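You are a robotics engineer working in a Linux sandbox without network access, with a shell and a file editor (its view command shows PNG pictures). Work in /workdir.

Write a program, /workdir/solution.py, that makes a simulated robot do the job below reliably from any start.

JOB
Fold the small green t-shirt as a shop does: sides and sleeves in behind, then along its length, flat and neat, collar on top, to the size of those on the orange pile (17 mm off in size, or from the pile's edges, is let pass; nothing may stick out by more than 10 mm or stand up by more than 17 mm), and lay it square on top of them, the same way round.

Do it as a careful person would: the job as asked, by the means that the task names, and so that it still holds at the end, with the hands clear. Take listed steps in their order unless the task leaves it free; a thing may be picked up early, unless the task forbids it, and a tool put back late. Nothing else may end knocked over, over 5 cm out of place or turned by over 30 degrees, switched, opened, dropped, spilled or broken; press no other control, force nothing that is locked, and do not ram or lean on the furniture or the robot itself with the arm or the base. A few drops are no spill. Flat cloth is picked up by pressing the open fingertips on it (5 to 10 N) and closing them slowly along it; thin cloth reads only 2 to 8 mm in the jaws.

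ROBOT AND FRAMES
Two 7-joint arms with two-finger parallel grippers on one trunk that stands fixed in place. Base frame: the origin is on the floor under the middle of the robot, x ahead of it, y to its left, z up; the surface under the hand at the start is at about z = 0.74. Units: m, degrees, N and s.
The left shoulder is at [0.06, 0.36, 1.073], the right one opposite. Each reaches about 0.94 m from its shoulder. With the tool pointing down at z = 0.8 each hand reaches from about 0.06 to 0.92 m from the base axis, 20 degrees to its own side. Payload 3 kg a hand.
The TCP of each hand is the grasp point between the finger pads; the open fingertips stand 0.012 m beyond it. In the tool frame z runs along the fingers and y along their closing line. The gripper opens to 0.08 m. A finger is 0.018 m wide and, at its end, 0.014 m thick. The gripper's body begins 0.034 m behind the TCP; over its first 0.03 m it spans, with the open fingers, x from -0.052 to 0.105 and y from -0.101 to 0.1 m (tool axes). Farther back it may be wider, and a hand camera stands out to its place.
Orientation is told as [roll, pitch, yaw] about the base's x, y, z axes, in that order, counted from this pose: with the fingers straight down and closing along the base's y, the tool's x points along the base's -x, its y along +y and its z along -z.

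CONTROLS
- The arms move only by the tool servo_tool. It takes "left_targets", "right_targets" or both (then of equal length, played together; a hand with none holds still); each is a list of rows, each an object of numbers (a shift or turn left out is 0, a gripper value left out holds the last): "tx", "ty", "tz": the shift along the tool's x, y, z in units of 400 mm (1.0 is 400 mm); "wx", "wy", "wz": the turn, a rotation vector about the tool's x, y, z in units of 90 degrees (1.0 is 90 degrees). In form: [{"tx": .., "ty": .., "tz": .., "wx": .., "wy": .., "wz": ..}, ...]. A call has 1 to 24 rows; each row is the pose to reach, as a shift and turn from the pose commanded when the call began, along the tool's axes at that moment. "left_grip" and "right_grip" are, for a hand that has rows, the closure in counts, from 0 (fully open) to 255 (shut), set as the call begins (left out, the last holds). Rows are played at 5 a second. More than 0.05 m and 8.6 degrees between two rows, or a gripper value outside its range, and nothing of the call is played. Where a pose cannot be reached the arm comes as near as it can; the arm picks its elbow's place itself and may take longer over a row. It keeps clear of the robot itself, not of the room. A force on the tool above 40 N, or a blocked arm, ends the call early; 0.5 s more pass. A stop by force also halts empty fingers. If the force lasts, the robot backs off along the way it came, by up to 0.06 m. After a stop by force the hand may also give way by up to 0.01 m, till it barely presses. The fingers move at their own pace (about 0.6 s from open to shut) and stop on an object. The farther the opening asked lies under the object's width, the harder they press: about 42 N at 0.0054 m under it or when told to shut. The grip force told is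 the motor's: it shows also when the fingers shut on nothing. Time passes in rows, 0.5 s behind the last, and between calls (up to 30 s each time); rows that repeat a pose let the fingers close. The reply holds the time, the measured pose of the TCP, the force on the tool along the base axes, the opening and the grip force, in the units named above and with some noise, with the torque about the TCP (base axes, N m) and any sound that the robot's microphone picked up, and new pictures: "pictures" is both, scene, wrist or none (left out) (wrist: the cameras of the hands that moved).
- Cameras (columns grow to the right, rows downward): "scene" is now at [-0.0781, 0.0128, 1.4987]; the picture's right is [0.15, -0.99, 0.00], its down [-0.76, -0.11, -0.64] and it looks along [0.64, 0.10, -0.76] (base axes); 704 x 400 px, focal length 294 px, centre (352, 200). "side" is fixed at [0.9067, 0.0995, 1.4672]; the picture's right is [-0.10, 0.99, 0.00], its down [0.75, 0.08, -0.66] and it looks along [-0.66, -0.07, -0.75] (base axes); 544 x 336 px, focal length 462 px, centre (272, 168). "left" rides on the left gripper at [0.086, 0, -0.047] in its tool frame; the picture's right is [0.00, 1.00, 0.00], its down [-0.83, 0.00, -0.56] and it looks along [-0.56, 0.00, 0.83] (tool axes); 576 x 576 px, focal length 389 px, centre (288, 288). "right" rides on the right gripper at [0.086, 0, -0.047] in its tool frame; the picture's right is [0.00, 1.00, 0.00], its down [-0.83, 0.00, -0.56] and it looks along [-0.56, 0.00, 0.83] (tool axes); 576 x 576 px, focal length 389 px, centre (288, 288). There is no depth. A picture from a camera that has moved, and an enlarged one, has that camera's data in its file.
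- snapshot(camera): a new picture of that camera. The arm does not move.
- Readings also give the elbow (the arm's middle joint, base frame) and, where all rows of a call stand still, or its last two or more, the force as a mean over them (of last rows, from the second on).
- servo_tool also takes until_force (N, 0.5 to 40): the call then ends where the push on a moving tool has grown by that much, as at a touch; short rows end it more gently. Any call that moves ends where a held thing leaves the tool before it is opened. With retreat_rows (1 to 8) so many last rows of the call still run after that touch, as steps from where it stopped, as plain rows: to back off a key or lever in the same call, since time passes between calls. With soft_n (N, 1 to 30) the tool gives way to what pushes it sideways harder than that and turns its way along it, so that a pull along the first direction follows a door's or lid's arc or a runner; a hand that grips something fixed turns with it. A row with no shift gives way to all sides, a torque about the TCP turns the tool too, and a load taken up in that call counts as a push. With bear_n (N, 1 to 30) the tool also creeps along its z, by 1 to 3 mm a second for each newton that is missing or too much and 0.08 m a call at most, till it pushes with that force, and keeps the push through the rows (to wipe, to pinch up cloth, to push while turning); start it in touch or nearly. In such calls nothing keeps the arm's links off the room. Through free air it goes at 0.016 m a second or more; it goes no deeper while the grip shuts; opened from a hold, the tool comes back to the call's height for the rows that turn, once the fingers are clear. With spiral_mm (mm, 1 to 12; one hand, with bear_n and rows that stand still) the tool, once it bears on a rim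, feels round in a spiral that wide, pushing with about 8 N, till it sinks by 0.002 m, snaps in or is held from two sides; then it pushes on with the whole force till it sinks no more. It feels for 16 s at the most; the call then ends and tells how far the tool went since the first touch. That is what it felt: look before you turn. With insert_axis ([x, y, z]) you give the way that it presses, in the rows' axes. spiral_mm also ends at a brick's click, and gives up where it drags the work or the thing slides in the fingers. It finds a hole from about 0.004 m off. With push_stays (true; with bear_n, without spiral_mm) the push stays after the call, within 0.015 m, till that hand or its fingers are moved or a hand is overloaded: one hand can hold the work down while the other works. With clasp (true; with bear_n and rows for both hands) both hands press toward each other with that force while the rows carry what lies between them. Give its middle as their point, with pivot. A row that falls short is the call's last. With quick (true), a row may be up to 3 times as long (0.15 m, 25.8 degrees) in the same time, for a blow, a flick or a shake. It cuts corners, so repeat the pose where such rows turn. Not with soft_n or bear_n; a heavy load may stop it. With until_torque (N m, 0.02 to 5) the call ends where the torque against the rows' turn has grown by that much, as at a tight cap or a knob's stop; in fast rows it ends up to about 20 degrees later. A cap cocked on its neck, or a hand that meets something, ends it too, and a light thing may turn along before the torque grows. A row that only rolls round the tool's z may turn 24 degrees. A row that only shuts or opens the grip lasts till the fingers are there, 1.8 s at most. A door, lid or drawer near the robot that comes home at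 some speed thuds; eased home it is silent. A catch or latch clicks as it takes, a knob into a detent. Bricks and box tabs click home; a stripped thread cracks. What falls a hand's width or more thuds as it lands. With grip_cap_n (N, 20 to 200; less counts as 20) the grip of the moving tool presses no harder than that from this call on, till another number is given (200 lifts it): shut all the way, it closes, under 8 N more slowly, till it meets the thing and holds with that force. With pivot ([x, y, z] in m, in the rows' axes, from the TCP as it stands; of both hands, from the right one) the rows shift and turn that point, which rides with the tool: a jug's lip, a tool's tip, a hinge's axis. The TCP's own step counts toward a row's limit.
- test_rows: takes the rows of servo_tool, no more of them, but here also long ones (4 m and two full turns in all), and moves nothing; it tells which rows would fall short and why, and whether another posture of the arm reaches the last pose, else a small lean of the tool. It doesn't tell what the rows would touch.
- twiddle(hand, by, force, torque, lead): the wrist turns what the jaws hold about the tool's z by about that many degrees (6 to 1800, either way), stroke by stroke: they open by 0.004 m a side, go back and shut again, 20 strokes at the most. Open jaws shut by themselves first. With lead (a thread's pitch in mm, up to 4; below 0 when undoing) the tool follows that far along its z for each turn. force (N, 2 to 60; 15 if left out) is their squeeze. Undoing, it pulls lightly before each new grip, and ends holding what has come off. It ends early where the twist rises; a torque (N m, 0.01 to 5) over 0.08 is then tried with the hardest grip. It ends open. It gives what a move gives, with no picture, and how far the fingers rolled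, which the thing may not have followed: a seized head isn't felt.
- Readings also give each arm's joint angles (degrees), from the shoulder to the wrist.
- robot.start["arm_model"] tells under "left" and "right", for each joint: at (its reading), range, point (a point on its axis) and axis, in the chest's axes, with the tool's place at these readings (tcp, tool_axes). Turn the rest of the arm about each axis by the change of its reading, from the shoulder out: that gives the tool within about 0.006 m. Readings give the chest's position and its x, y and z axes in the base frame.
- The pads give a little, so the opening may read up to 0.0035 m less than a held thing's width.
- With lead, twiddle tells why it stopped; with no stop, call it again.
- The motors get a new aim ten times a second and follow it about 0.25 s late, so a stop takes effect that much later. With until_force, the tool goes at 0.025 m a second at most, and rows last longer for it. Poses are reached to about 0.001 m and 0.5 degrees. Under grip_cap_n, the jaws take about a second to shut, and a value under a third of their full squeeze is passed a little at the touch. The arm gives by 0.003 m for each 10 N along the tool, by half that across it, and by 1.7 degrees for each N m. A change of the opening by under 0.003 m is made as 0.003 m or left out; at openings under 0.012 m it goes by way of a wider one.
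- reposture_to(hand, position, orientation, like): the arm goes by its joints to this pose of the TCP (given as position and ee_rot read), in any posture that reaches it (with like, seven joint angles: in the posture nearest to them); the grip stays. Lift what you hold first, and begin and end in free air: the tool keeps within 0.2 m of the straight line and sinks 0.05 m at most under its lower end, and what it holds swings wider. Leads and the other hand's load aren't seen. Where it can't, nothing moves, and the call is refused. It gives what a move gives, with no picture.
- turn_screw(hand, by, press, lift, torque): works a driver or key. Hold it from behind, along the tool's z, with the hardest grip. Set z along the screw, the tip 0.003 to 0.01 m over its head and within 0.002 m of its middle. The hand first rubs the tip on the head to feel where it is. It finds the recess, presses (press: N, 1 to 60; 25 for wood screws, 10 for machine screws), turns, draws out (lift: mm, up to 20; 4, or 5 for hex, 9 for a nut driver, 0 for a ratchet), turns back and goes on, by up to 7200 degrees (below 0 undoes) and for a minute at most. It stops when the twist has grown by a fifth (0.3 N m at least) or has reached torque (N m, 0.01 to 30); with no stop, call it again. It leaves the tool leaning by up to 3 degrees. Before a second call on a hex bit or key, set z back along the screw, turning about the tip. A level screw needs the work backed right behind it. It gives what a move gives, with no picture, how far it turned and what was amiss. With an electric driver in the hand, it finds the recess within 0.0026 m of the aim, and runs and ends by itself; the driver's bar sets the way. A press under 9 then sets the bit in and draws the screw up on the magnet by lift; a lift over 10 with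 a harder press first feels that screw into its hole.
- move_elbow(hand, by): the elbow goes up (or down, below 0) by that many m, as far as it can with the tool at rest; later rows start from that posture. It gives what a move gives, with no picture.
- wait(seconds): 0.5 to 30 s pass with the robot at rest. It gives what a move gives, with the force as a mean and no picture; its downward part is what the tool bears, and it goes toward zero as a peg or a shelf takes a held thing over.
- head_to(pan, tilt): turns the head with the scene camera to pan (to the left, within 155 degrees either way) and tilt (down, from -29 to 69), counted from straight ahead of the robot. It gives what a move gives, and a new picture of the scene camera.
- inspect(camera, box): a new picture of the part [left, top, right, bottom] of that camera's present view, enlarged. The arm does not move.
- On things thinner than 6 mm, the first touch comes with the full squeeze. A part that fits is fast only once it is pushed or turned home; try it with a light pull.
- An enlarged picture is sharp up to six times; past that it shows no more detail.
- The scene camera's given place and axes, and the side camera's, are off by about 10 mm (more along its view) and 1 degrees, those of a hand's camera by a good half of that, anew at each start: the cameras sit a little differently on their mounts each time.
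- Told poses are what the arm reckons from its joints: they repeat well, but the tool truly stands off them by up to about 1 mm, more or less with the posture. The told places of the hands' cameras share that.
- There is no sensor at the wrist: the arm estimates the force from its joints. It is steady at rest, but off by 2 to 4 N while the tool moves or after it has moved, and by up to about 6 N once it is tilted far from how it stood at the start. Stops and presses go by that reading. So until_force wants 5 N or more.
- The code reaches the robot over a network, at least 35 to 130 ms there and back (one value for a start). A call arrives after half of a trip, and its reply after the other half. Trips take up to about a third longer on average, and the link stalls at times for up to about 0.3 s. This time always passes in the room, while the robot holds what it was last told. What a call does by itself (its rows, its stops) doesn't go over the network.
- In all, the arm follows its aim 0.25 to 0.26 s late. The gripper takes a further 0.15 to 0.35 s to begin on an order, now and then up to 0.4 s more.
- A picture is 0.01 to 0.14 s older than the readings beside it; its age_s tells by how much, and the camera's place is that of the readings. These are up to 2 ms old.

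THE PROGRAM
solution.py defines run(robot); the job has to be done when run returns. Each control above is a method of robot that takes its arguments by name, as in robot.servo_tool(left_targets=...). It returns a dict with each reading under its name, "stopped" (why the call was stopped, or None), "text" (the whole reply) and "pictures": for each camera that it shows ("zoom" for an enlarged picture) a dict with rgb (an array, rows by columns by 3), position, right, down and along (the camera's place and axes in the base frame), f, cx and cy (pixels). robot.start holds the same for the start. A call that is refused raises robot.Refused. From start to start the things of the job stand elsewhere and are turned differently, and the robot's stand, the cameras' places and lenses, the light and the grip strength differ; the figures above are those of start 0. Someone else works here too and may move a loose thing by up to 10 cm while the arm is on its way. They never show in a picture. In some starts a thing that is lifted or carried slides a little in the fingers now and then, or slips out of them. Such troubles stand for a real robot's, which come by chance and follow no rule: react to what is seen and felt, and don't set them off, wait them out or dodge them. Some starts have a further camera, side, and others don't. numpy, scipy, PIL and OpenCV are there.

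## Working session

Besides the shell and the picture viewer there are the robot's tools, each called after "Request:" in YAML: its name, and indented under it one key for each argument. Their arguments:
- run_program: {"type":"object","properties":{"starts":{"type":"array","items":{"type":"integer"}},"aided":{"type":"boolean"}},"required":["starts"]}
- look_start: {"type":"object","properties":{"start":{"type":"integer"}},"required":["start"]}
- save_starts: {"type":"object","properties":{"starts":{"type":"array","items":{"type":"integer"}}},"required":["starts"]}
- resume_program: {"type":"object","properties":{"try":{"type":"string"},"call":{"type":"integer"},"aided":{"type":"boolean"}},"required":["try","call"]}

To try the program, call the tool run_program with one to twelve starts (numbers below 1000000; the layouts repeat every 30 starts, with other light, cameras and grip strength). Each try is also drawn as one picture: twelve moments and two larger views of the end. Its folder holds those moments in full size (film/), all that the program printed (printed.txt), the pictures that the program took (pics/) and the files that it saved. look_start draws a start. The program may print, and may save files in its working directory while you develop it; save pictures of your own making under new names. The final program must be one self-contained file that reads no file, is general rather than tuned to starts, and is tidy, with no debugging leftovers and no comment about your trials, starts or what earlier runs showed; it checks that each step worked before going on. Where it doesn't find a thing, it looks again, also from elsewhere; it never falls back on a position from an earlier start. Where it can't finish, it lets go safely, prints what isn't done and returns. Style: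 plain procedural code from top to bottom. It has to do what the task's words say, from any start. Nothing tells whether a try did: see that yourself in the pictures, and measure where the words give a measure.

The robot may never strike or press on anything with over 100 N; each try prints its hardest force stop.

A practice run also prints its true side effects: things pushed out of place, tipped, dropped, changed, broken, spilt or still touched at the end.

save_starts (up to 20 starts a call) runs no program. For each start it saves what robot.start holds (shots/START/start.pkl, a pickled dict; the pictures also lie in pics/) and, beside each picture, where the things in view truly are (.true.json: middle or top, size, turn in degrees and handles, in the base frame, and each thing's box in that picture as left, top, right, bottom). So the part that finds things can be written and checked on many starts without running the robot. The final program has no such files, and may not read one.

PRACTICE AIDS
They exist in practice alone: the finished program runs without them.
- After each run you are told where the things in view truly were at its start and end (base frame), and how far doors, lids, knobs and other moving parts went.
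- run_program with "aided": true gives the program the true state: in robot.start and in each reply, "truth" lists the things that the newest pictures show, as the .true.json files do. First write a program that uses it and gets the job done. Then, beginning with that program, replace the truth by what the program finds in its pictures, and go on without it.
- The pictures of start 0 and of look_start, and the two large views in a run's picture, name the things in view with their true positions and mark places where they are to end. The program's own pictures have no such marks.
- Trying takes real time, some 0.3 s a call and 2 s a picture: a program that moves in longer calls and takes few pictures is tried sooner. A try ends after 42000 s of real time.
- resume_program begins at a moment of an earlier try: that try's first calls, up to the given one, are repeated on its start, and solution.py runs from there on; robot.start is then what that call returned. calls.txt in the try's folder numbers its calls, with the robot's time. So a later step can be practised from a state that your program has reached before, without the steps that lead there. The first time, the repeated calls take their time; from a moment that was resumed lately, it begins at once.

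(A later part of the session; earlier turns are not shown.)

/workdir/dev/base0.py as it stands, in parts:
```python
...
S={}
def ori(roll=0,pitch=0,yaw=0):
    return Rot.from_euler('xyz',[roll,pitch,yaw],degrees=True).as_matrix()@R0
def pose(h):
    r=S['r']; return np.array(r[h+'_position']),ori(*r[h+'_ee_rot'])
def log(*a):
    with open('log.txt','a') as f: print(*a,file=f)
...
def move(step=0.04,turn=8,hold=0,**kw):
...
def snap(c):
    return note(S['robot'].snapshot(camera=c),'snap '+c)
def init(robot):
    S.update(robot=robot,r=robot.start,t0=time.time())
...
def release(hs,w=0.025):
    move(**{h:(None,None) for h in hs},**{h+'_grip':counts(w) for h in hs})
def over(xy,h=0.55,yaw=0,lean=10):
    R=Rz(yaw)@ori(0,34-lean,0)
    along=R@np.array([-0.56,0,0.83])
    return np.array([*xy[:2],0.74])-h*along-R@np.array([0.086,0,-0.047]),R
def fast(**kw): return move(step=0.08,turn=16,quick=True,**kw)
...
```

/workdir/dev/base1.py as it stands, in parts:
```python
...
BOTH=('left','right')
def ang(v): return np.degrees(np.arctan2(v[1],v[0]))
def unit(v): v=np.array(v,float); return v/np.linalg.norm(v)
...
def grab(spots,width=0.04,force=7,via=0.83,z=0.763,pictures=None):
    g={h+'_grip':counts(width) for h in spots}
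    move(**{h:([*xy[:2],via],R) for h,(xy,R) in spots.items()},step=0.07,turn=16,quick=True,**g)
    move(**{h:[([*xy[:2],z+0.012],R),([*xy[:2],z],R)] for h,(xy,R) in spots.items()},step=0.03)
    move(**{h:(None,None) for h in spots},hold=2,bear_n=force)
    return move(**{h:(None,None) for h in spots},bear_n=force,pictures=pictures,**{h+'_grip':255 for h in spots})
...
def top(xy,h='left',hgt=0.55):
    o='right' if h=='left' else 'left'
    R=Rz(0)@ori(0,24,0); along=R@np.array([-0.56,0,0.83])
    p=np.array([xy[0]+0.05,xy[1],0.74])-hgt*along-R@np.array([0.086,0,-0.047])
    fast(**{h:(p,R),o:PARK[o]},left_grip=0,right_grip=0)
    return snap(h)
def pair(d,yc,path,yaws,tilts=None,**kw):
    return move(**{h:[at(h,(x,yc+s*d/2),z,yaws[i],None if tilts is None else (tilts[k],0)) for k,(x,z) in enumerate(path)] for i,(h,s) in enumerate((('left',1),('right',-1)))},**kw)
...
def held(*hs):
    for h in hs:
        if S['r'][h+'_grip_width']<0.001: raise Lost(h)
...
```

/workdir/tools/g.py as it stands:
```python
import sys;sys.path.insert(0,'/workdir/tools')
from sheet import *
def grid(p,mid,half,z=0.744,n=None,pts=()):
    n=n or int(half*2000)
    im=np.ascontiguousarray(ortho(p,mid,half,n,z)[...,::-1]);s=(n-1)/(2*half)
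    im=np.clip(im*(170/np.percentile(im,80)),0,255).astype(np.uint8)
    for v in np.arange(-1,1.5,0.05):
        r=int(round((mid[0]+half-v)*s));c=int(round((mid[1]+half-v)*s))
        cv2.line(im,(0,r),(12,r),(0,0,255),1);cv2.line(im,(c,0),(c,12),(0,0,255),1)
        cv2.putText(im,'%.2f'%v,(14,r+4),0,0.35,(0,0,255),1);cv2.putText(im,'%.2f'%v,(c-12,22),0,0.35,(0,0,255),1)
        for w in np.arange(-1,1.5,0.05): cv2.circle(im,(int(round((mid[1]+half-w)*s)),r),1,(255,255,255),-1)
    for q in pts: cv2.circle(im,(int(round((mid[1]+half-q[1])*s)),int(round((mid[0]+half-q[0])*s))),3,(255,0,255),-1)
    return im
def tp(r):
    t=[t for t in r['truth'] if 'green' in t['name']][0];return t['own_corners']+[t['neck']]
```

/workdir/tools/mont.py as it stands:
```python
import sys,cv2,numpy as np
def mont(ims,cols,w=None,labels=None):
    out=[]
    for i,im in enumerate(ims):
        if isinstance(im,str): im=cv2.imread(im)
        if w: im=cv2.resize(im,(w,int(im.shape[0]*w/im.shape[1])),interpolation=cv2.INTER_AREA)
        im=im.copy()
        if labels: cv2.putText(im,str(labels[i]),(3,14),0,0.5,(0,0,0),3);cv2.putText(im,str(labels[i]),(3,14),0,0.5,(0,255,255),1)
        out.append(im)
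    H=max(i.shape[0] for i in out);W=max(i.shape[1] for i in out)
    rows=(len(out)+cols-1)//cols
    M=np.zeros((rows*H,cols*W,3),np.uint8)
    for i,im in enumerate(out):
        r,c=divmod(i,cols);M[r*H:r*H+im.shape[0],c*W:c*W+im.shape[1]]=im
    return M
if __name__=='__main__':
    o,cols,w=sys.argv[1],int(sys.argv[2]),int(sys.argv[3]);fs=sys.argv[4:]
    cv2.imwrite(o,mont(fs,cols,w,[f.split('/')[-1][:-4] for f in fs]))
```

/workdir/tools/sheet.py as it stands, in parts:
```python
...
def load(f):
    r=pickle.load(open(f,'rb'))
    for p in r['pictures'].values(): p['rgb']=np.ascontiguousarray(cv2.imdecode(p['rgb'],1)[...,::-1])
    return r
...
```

View /workdir/view/a.png

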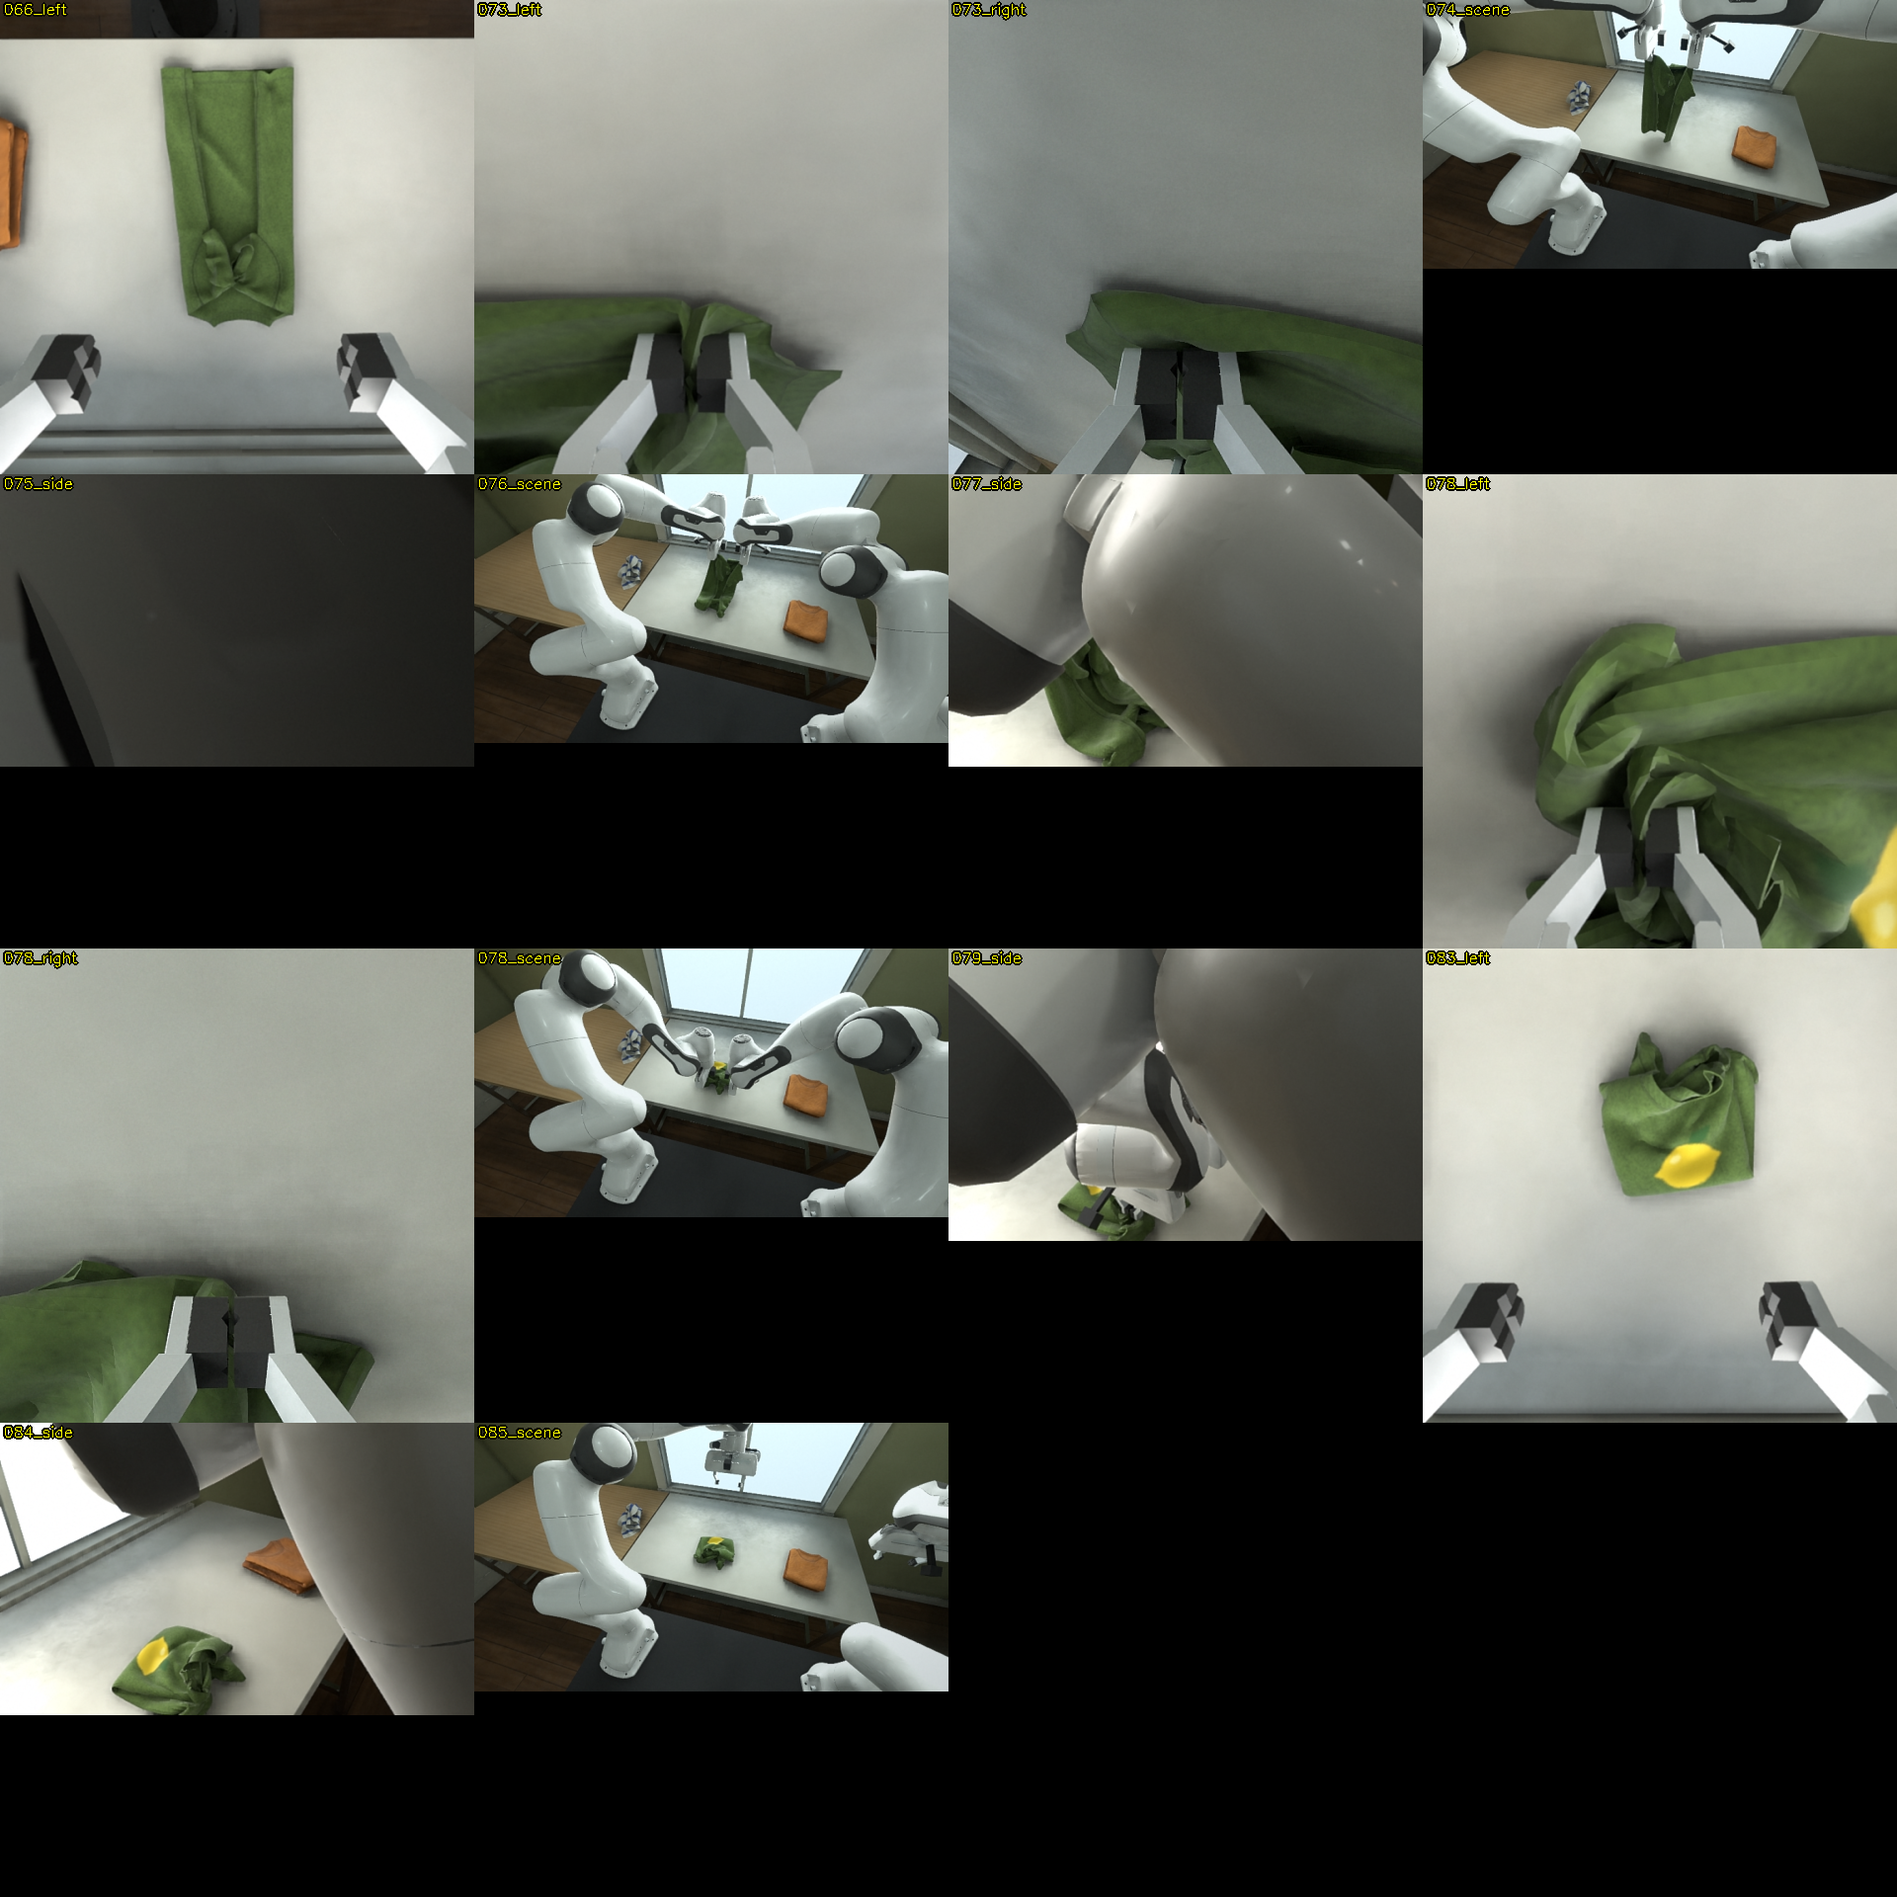

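```bash
cd /workdir; python -c "
import sys;sys.path.insert(0,'tools')
from g import *
r=load('runs/011_start300/r058.pkl');print([t for t in r['truth'] if 'green' in t['name']])
cv2.imwrite('view/a.png',grid(r['pictures']['left'],(0.68,0.13),0.16,z=0.76,n=480,pts=tp(r)))
"; sed -n 56,60p runs/011_start300/calls.txt
```

```text
[{'name': 'small green t-shirt', 'centre': [0.662, 0.136, 0.753], 'corners': [[0.555, 0.231, 0.749], [0.574, 0.031, 0.753], [0.772, 0.048, 0.748], [0.777, 0.233, 0.743]], 'top_z': 0.793, 'own_corners': [[0.761, 0.065, 0.769], [0.734, 0.195, 0.764], [0.705, 0.126, 0.751], [0.709, 0.101, 0.764]], 'lies_open': 0.31, 'neck': [0.786, 0.146, 0.742]}]
56 120.2 s servo_tool
57 124.1 s servo_tool
58 124.2 s snapshot
59 127.3 s servo_tool
60 128.8 s servo_tool
```

View /workdir/view/a.png

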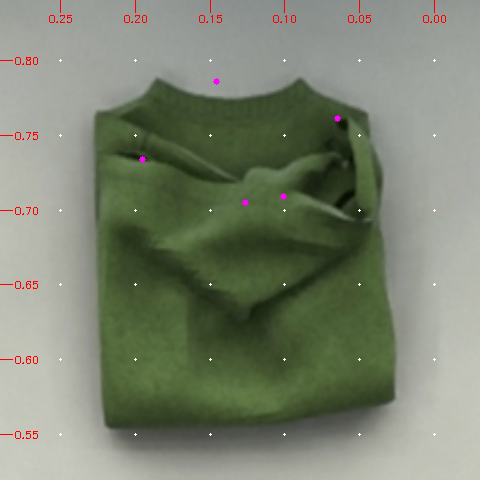

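```bash
cd /workdir; cat > dev/e13.py <<'E'
def run(robot):
    init(robot); S['r']=robot.wait(seconds=0.5); S['n']=100
    try: job(robot)
    except Lost as e: log('LOST',e)
def job(robot):
    c=np.array([0.655,0.13])
    fast(left=([*c,0.85],ori(0,0,10)))
    move(left=([*c,0.772],None),step=0.03)
    move(left=(None,None),hold=4,bear_n=5)
    p=pose('left')[0]
    move(left=[(p+[-0.03,-0.02,0],ori(0,0,-50)),(p+[-0.06,-0.04,0],ori(0,0,-110)),(p+[-0.09,-0.06,0],ori(0,0,-170))],turn=8,bear_n=5)
    move(left=(pose('left')[0]+[0,0,0.12],None))
    fast(left=(None,ori(0,0,-80)))
    top([0.56,0.08],hgt=0.45)
    n=np.array(S['tr']['neck'][:2]); cs=sorted([np.array(q[:2]) for q in S['tr']['corners']],key=lambda q:-np.linalg.norm(q-n))[:2]
    a,b=sorted(cs,key=lambda q:-q[1]); eu=unit(a-b); ev=np.array([eu[1],-eu[0]]); phi=ang(eu)-90
    if ev@(a-n)<0: ev=-ev
    log('corners',a,b,ev)
    a,b=a-0.016*eu-0.014*ev,b+0.016*eu-0.014*ev
    d=np.linalg.norm(a-b); m=(a+b)/2
    spots={'left':(a,ori(0,0,phi-90)),'right':(b,ori(0,0,phi+90))}
    fast(**{h:([*p,0.95],R) for h,(p,R) in spots.items()})
    grab(spots,width=0.045,z=0.77,pictures='wrist'); held(*BOTH)
    move(**{h:[([*(p-0.03*ev),0.86],None),([*(p-0.13*ev),1.0],None)] for h,(p,R) in spots.items()},step=0.04)
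    pair(d+0.005,0.08,[(0.68,1.02)],(-90,90),step=0.04,hold=3,pictures='scene')
    pair(d+0.005,0.08,[(0.675,0.955),(0.52,0.805),(0.475,0.775)],(-90,90),step=0.03,pictures='wrist')
    release(BOTH,0.03)
    move(**{h:[(pose(h)[0]+[-0.04,0,0],None),(pose(h)[0]+[-0.04,0,0.12],None)] for h in BOTH},step=0.03)
    top([0.56,0.08],'left',0.45)
    fast(left=over([0.57,0.08],0.3,0,60))
    snap('left')
E
cat dev/base0.py dev/base1.py dev/e13.py > solution.py
```

```text
(no output)
```

Request:
resume_program:
  try: "011_start300"
  call: 58
  aided: true

```text
start 300: the program ran to its end; ended at 167 s after 23 calls; force stops 0; side effects: none; picture: runs/015_start300/film.png
truly, at the start (base frame, m): small green t-shirt middle [0.542, 0.08, 0.766], its own corners (two of the hem, then the upper outer ends) [[0.559, 0.072, 0.741], [0.529, 0.132, 0.741], [0.51, 0.169, 0.745], [0.603, 0.002, 0.741]], the middle of its top edge [0.549, 0.194, 0.741], 24% lying open; folded orange t-shirt middle [0.535, -0.307, 0.771], turned -101.0 degrees; folded orange t-shirt middle [0.545, -0.309, 0.75], turned -103.0 degrees
truly, at the end (base frame, m): small green t-shirt middle [0.54, 0.079, 0.754], its own corners (two of the hem, then the upper outer ends) [[0.598, 0.189, 0.759], [0.592, -0.009, 0.743], [0.613, 0.075, 0.756], [0.584, 0.111, 0.749]], the middle of its top edge [0.654, 0.087, 0.742], 33% lying open; folded orange t-shirt middle [0.535, -0.307, 0.771], turned -101.0 degrees; folded orange t-shirt middle [0.545, -0.309, 0.75], turned -103.0 degrees
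```

```bash
cd /workdir; cat > tools/lg.py <<'E'
import sys,re
for l in open(sys.argv[1]):
    if l.startswith('    q '): continue
    if l.startswith('    truth'):
        if len(sys.argv)>2: print('   ',re.sub(r"['{} ]",'',l[9:]).strip())
        continue
    l=re.sub(r'wall=\d+ ','',l).replace('stop=None ','').replace(', ',',')
    l=re.sub(r'(\d\.\d{3})\d(?=[,\]])',r'\1',l); l=re.sub(r'(\d+)\.\d(?=[,\]])',r'\1',l)
    print(l.rstrip()[:200])
E
python tools/lg.py runs/015_start300/log.txt; grep truth runs/015_start300/log.txt | sed 's/.*lies_open//'; python tools/mont.py view/a.png 4 340 $(ls runs/015_start300/pics/*.png | grep -v '/000_' | tail -8)
```

```text
[101] servo t=126.8 l:[0.655,0.128,0.852] [-0,-0,10] F[-0,-0,1] w0.0798 r:[0.398,-0.449,1.050] [0,0,0] F[-2,-0,0] w0.0801
[102] servo t=128.7 l:[0.654,0.128,0.771] [-0,-0,10] F[0,1,1] w0.0798 r:[0.399,-0.449,1.050] [0,0,0] F[-1,0,-0] w0.0801
[103] servo t=130.3 l:[0.653,0.128,0.766] [-0,-0,10] F[1,0,2] w0.0798 r:[0.399,-0.449,1.050] [0,0,0] F[-1,0,-0] w0.0801
[104] servo t=135.6 l:[0.563,0.068,0.762] [-0,-0,-170] F[-1,-0,4] w0.0798 r:[0.399,-0.449,1.050] [0,0,0] F[-1,0,-0] w0.0801
[105] servo t=137.1 l:[0.563,0.069,0.880] [0,-0,-169] F[-0,-0,-1] w0.0798 r:[0.399,-0.449,1.050] [0,0,0] F[-0,1,0] w0.0801
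[106] servo t=138.9 l:[0.563,0.069,0.880] [0,-0,-79] F[-1,-1,-0] w0.0798 r:[0.399,-0.449,1.050] [0,0,0] F[-0,0,0] w0.0801
[107] servo t=140.6 l:[0.591,0.079,1.105] [-0,23,-0] F[-0,-0,1] w0.0798 r:[0.399,-0.450,1.050] [-0,0,0] F[-0,0,2] w0.0801
[108] snap left t=140.6 l:[0.591,0.079,1.105] [-0,23,-0] F[-0,-0,1] w0.0798 r:[0.399,-0.450,1.050] [-0,0,0] F[-0,0,2] w0.0801
corners [0.631 0.178] [ 0.679 -0.016] [0.97072832 0.2401802 ]
[109] servo t=142.9 l:[0.621,0.159,0.950] [-0,0,-76] F[-0,-1,0] w0.0798 r:[0.662,-0.003,0.950] [0,-0,103] F[-1,-0,0] w0.0801
[110] servo t=144.4 l:[0.621,0.159,0.829] [0,0,-75] F[-1,0,0] w0.0448 r:[0.662,-0.004,0.83] [0,-0,103] F[0,-0,0] w0.0451
[111] servo t=145.5 l:[0.621,0.159,0.770] [0,0,-75] F[-0,-2,1] w0.0448 r:[0.661,-0.003,0.770] [0,-0,103] F[1,-0,1] w0.0451
[112] servo t=146.7 l:[0.621,0.159,0.765] [0,0,-75] F[0,-1,1] w0.0448 r:[0.661,-0.004,0.765] [0,-0,103] F[1,-0,0] w0.0451
[113] servo t=152.2 l:[0.622,0.158,0.763] [0,-0,-76] F[-2,-0,7] w0.0073 r:[0.661,-0.003,0.763] [-0,0,103] F[-2,-0,7] w0.0056
[114] servo t=154.6 l:[0.495,0.127,0.997] [0,-0,-76] F[-1,-0,-1] w0.007 r:[0.535,-0.035,0.997] [-0,0,103] F[-1,-0,-0] w0.0056
[115] servo t=156.7 l:[0.68,0.167,1.019] [-0,0,-89] F[-1,-1,-0] w0.007 r:[0.680,-0.006,1.019] [0,0,90] F[-0,0,0] w0.0056
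[116] servo t=159.9 l:[0.475,0.167,0.775] [0,-0,-90] F[-0,-1,1] w0.007 r:[0.475,-0.006,0.775] [-0,-0,90] F[1,1,0] w0.0056
[117] servo t=161.0 l:[0.474,0.166,0.775] [-0,-0,-90] F[-0,-0,0] w0.0301 r:[0.475,-0.006,0.774] [-0,-0,90] F[-0,-0,0] w0.0297
[118] servo t=163.0 l:[0.435,0.167,0.895] [-0,-0,-90] F[0,-0,1] w0.0301 r:[0.435,-0.006,0.895] [-0,-0,90] F[-0,0,-0] w0.0297
[119] servo t=165.0 l:[0.589,0.078,1.106] [0,24,0] F[-1,-2,0] w0.0794 r:[0.398,-0.448,1.051] [-0,-0,-0] F[-0,0,0] w0.0801
[120] snap left t=165.0 l:[0.589,0.078,1.106] [0,24,0] F[-1,-2,0] w0.0794 r:[0.398,-0.448,1.051] [-0,-0,-0] F[-0,0,0] w0.0801
[121] servo t=167.1 l:[0.409,0.078,0.884] [-0,-26,0] F[0,-2,1] w0.0794 r:[0.399,-0.448,1.051] [-0,0,-0] F[-0,-0,0] w0.0801
[122] snap left t=167.1 l:[0.409,0.078,0.884] [-0,-26,0] F[0,-2,1] w0.0794 r:[0.399,-0.448,1.051] [-0,0,-0] F[-0,-0,0] w0.0801
': 0.31, 'top_z': 0.787}
': 0.3, 'top_z': 0.792}
': 0.11, 'top_z': 1.026}
': 0.29, 'top_z': 0.783}
': 0.33, 'top_z': 0.777}
': 0.33, 'top_z': 0.777}
```

View /workdir/view/a.png

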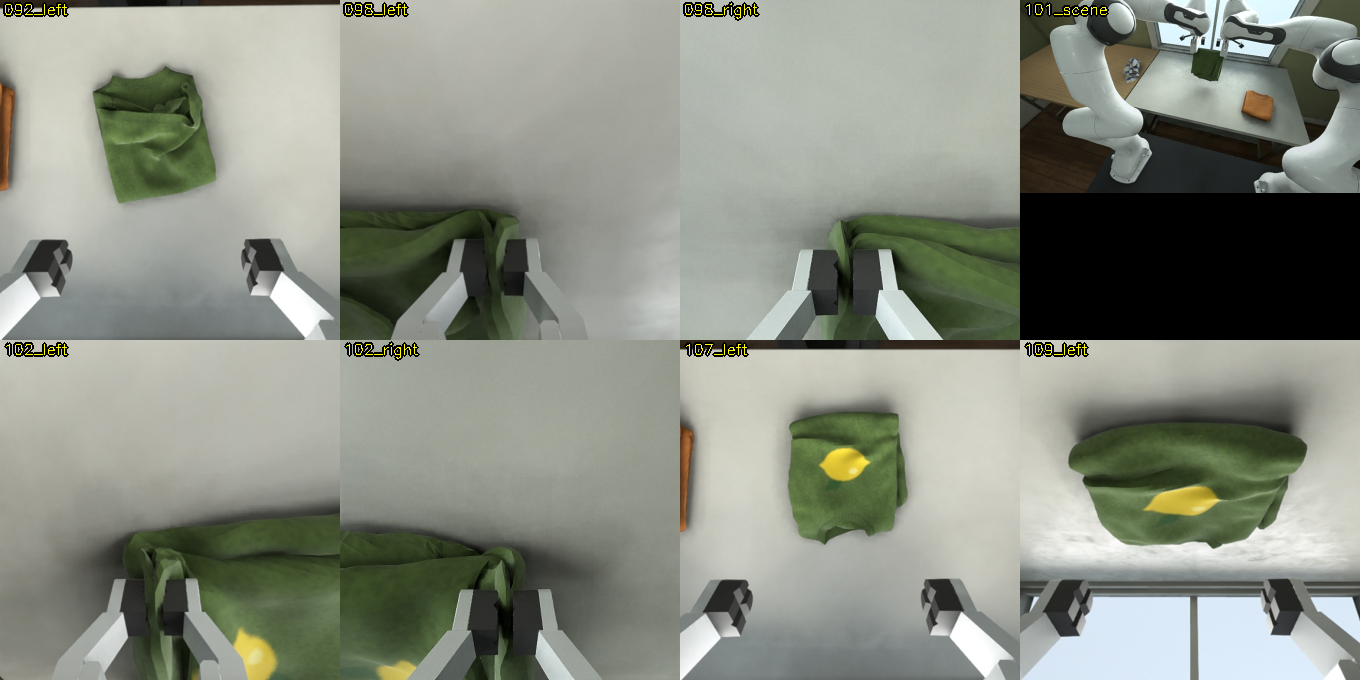

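```bash
cd /workdir; python tools/tops.py view/a.png '011_*' 6 300 0,2 0.32;  python tools/tops.py view/b.png '012_*' 6 300 0,2 0.32; python tools/sheet.py view/c.png '011_*' 6 300 s 0,1
```

```text
(no output)
```

View /workdir/view/a.png

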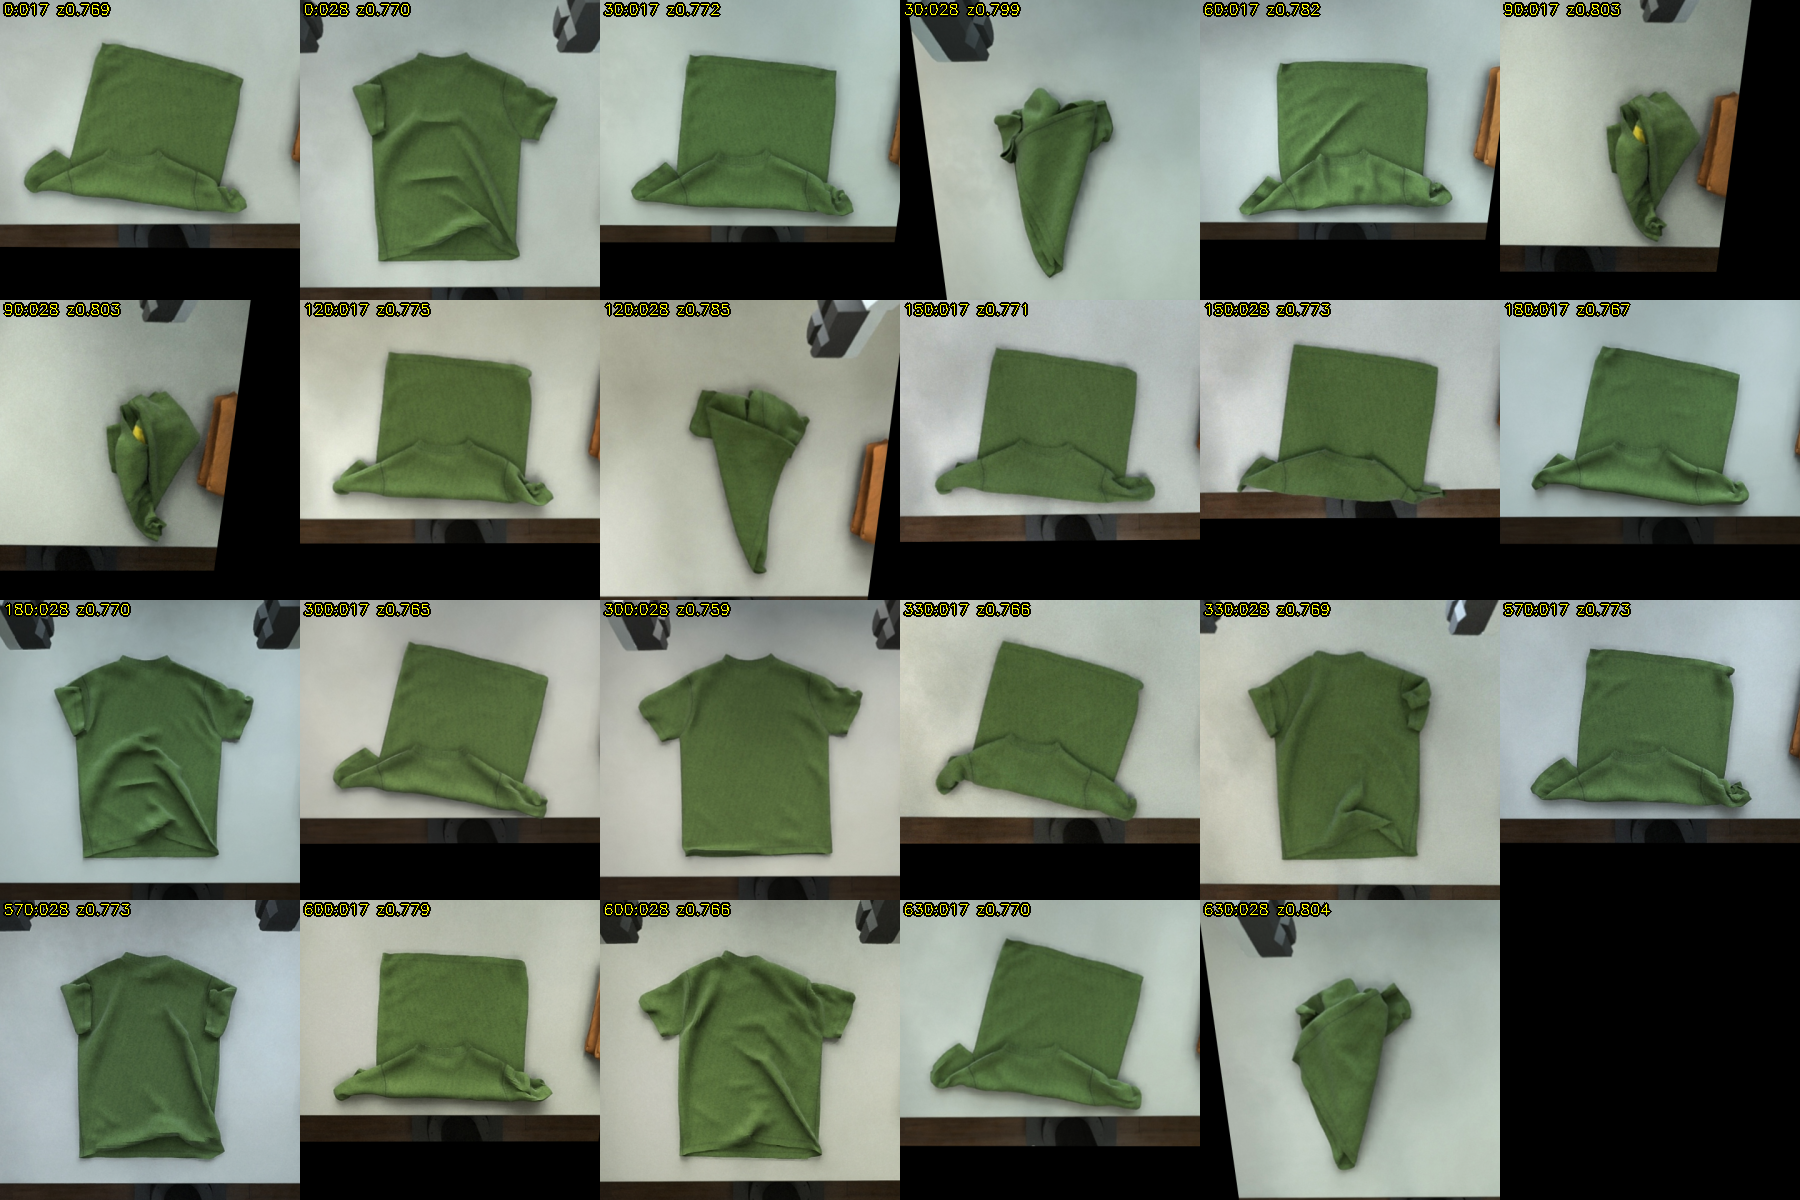

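View /workdir/view/b.png

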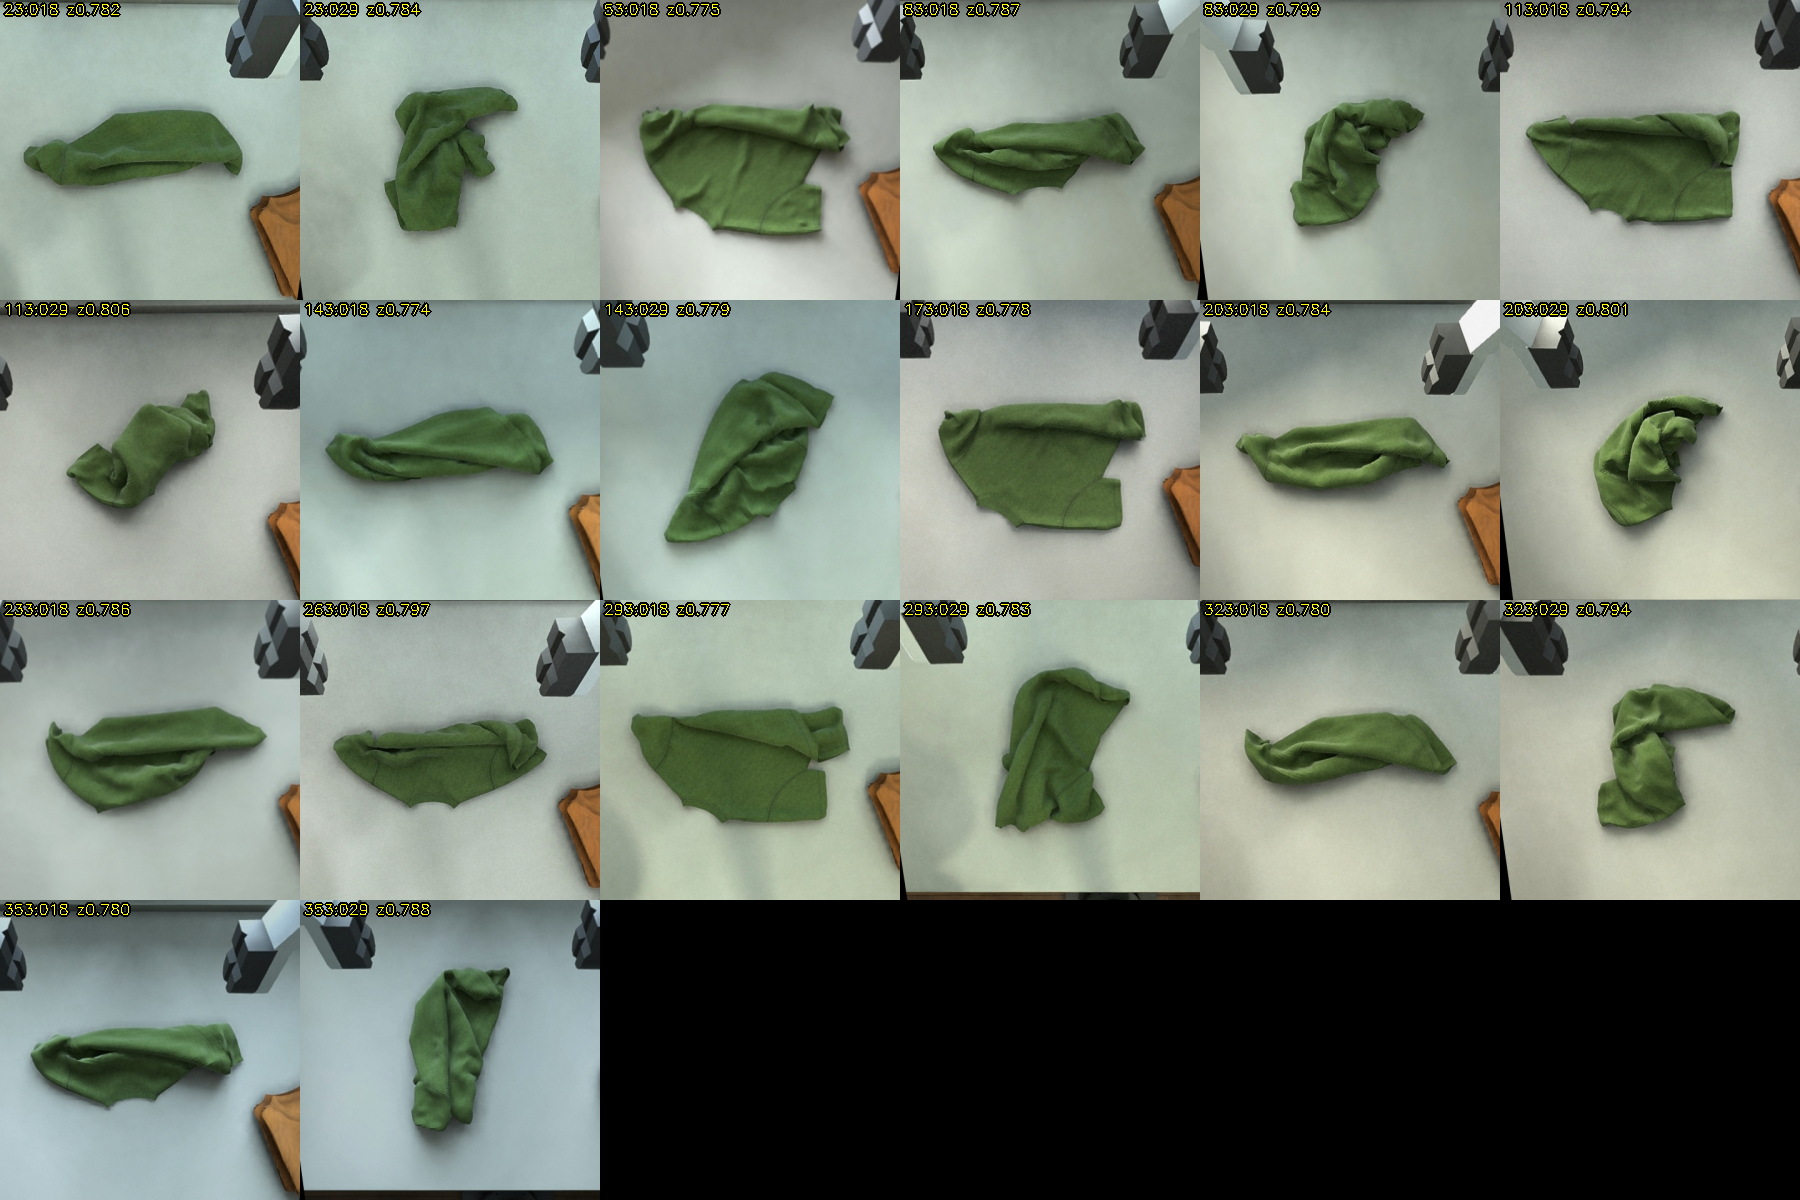

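```bash
cd /workdir; python tools/tops.py view/a.png '005_*,006_*,007_*' 8 240 0,3 0.3; ls runs/005_start0 runs/006_start0 runs/007_start0 runs/008_start0 | tr '\n' ' '
```

```text
runs/005_start0: calls.txt film film.png log.txt pics printed.txt r002.pkl r004.pkl r006.pkl r008.pkl r010.pkl r012.pkl r014.pkl r016.pkl r018.pkl r020.pkl r022.pkl solution.py  runs/006_start0: calls.txt film film.png log.txt pics printed.txt r006.pkl r010.pkl r012.pkl r013.pkl r017.pkl solution.py  runs/007_start0: calls.txt film film.png log.txt pics printed.txt r006.pkl r012.pkl r013.pkl r017.pkl r021.pkl r024.pkl r025.pkl r029.pkl r033.pkl r036.pkl r037.pkl r041.pkl solution.py  runs/008_start0: calls.txt film film.png log.txt pics printed.txt r006.pkl r012.pkl r017.pkl r024.pkl r029.pkl r036.pkl r037.pkl r042.pkl solution.py 
```

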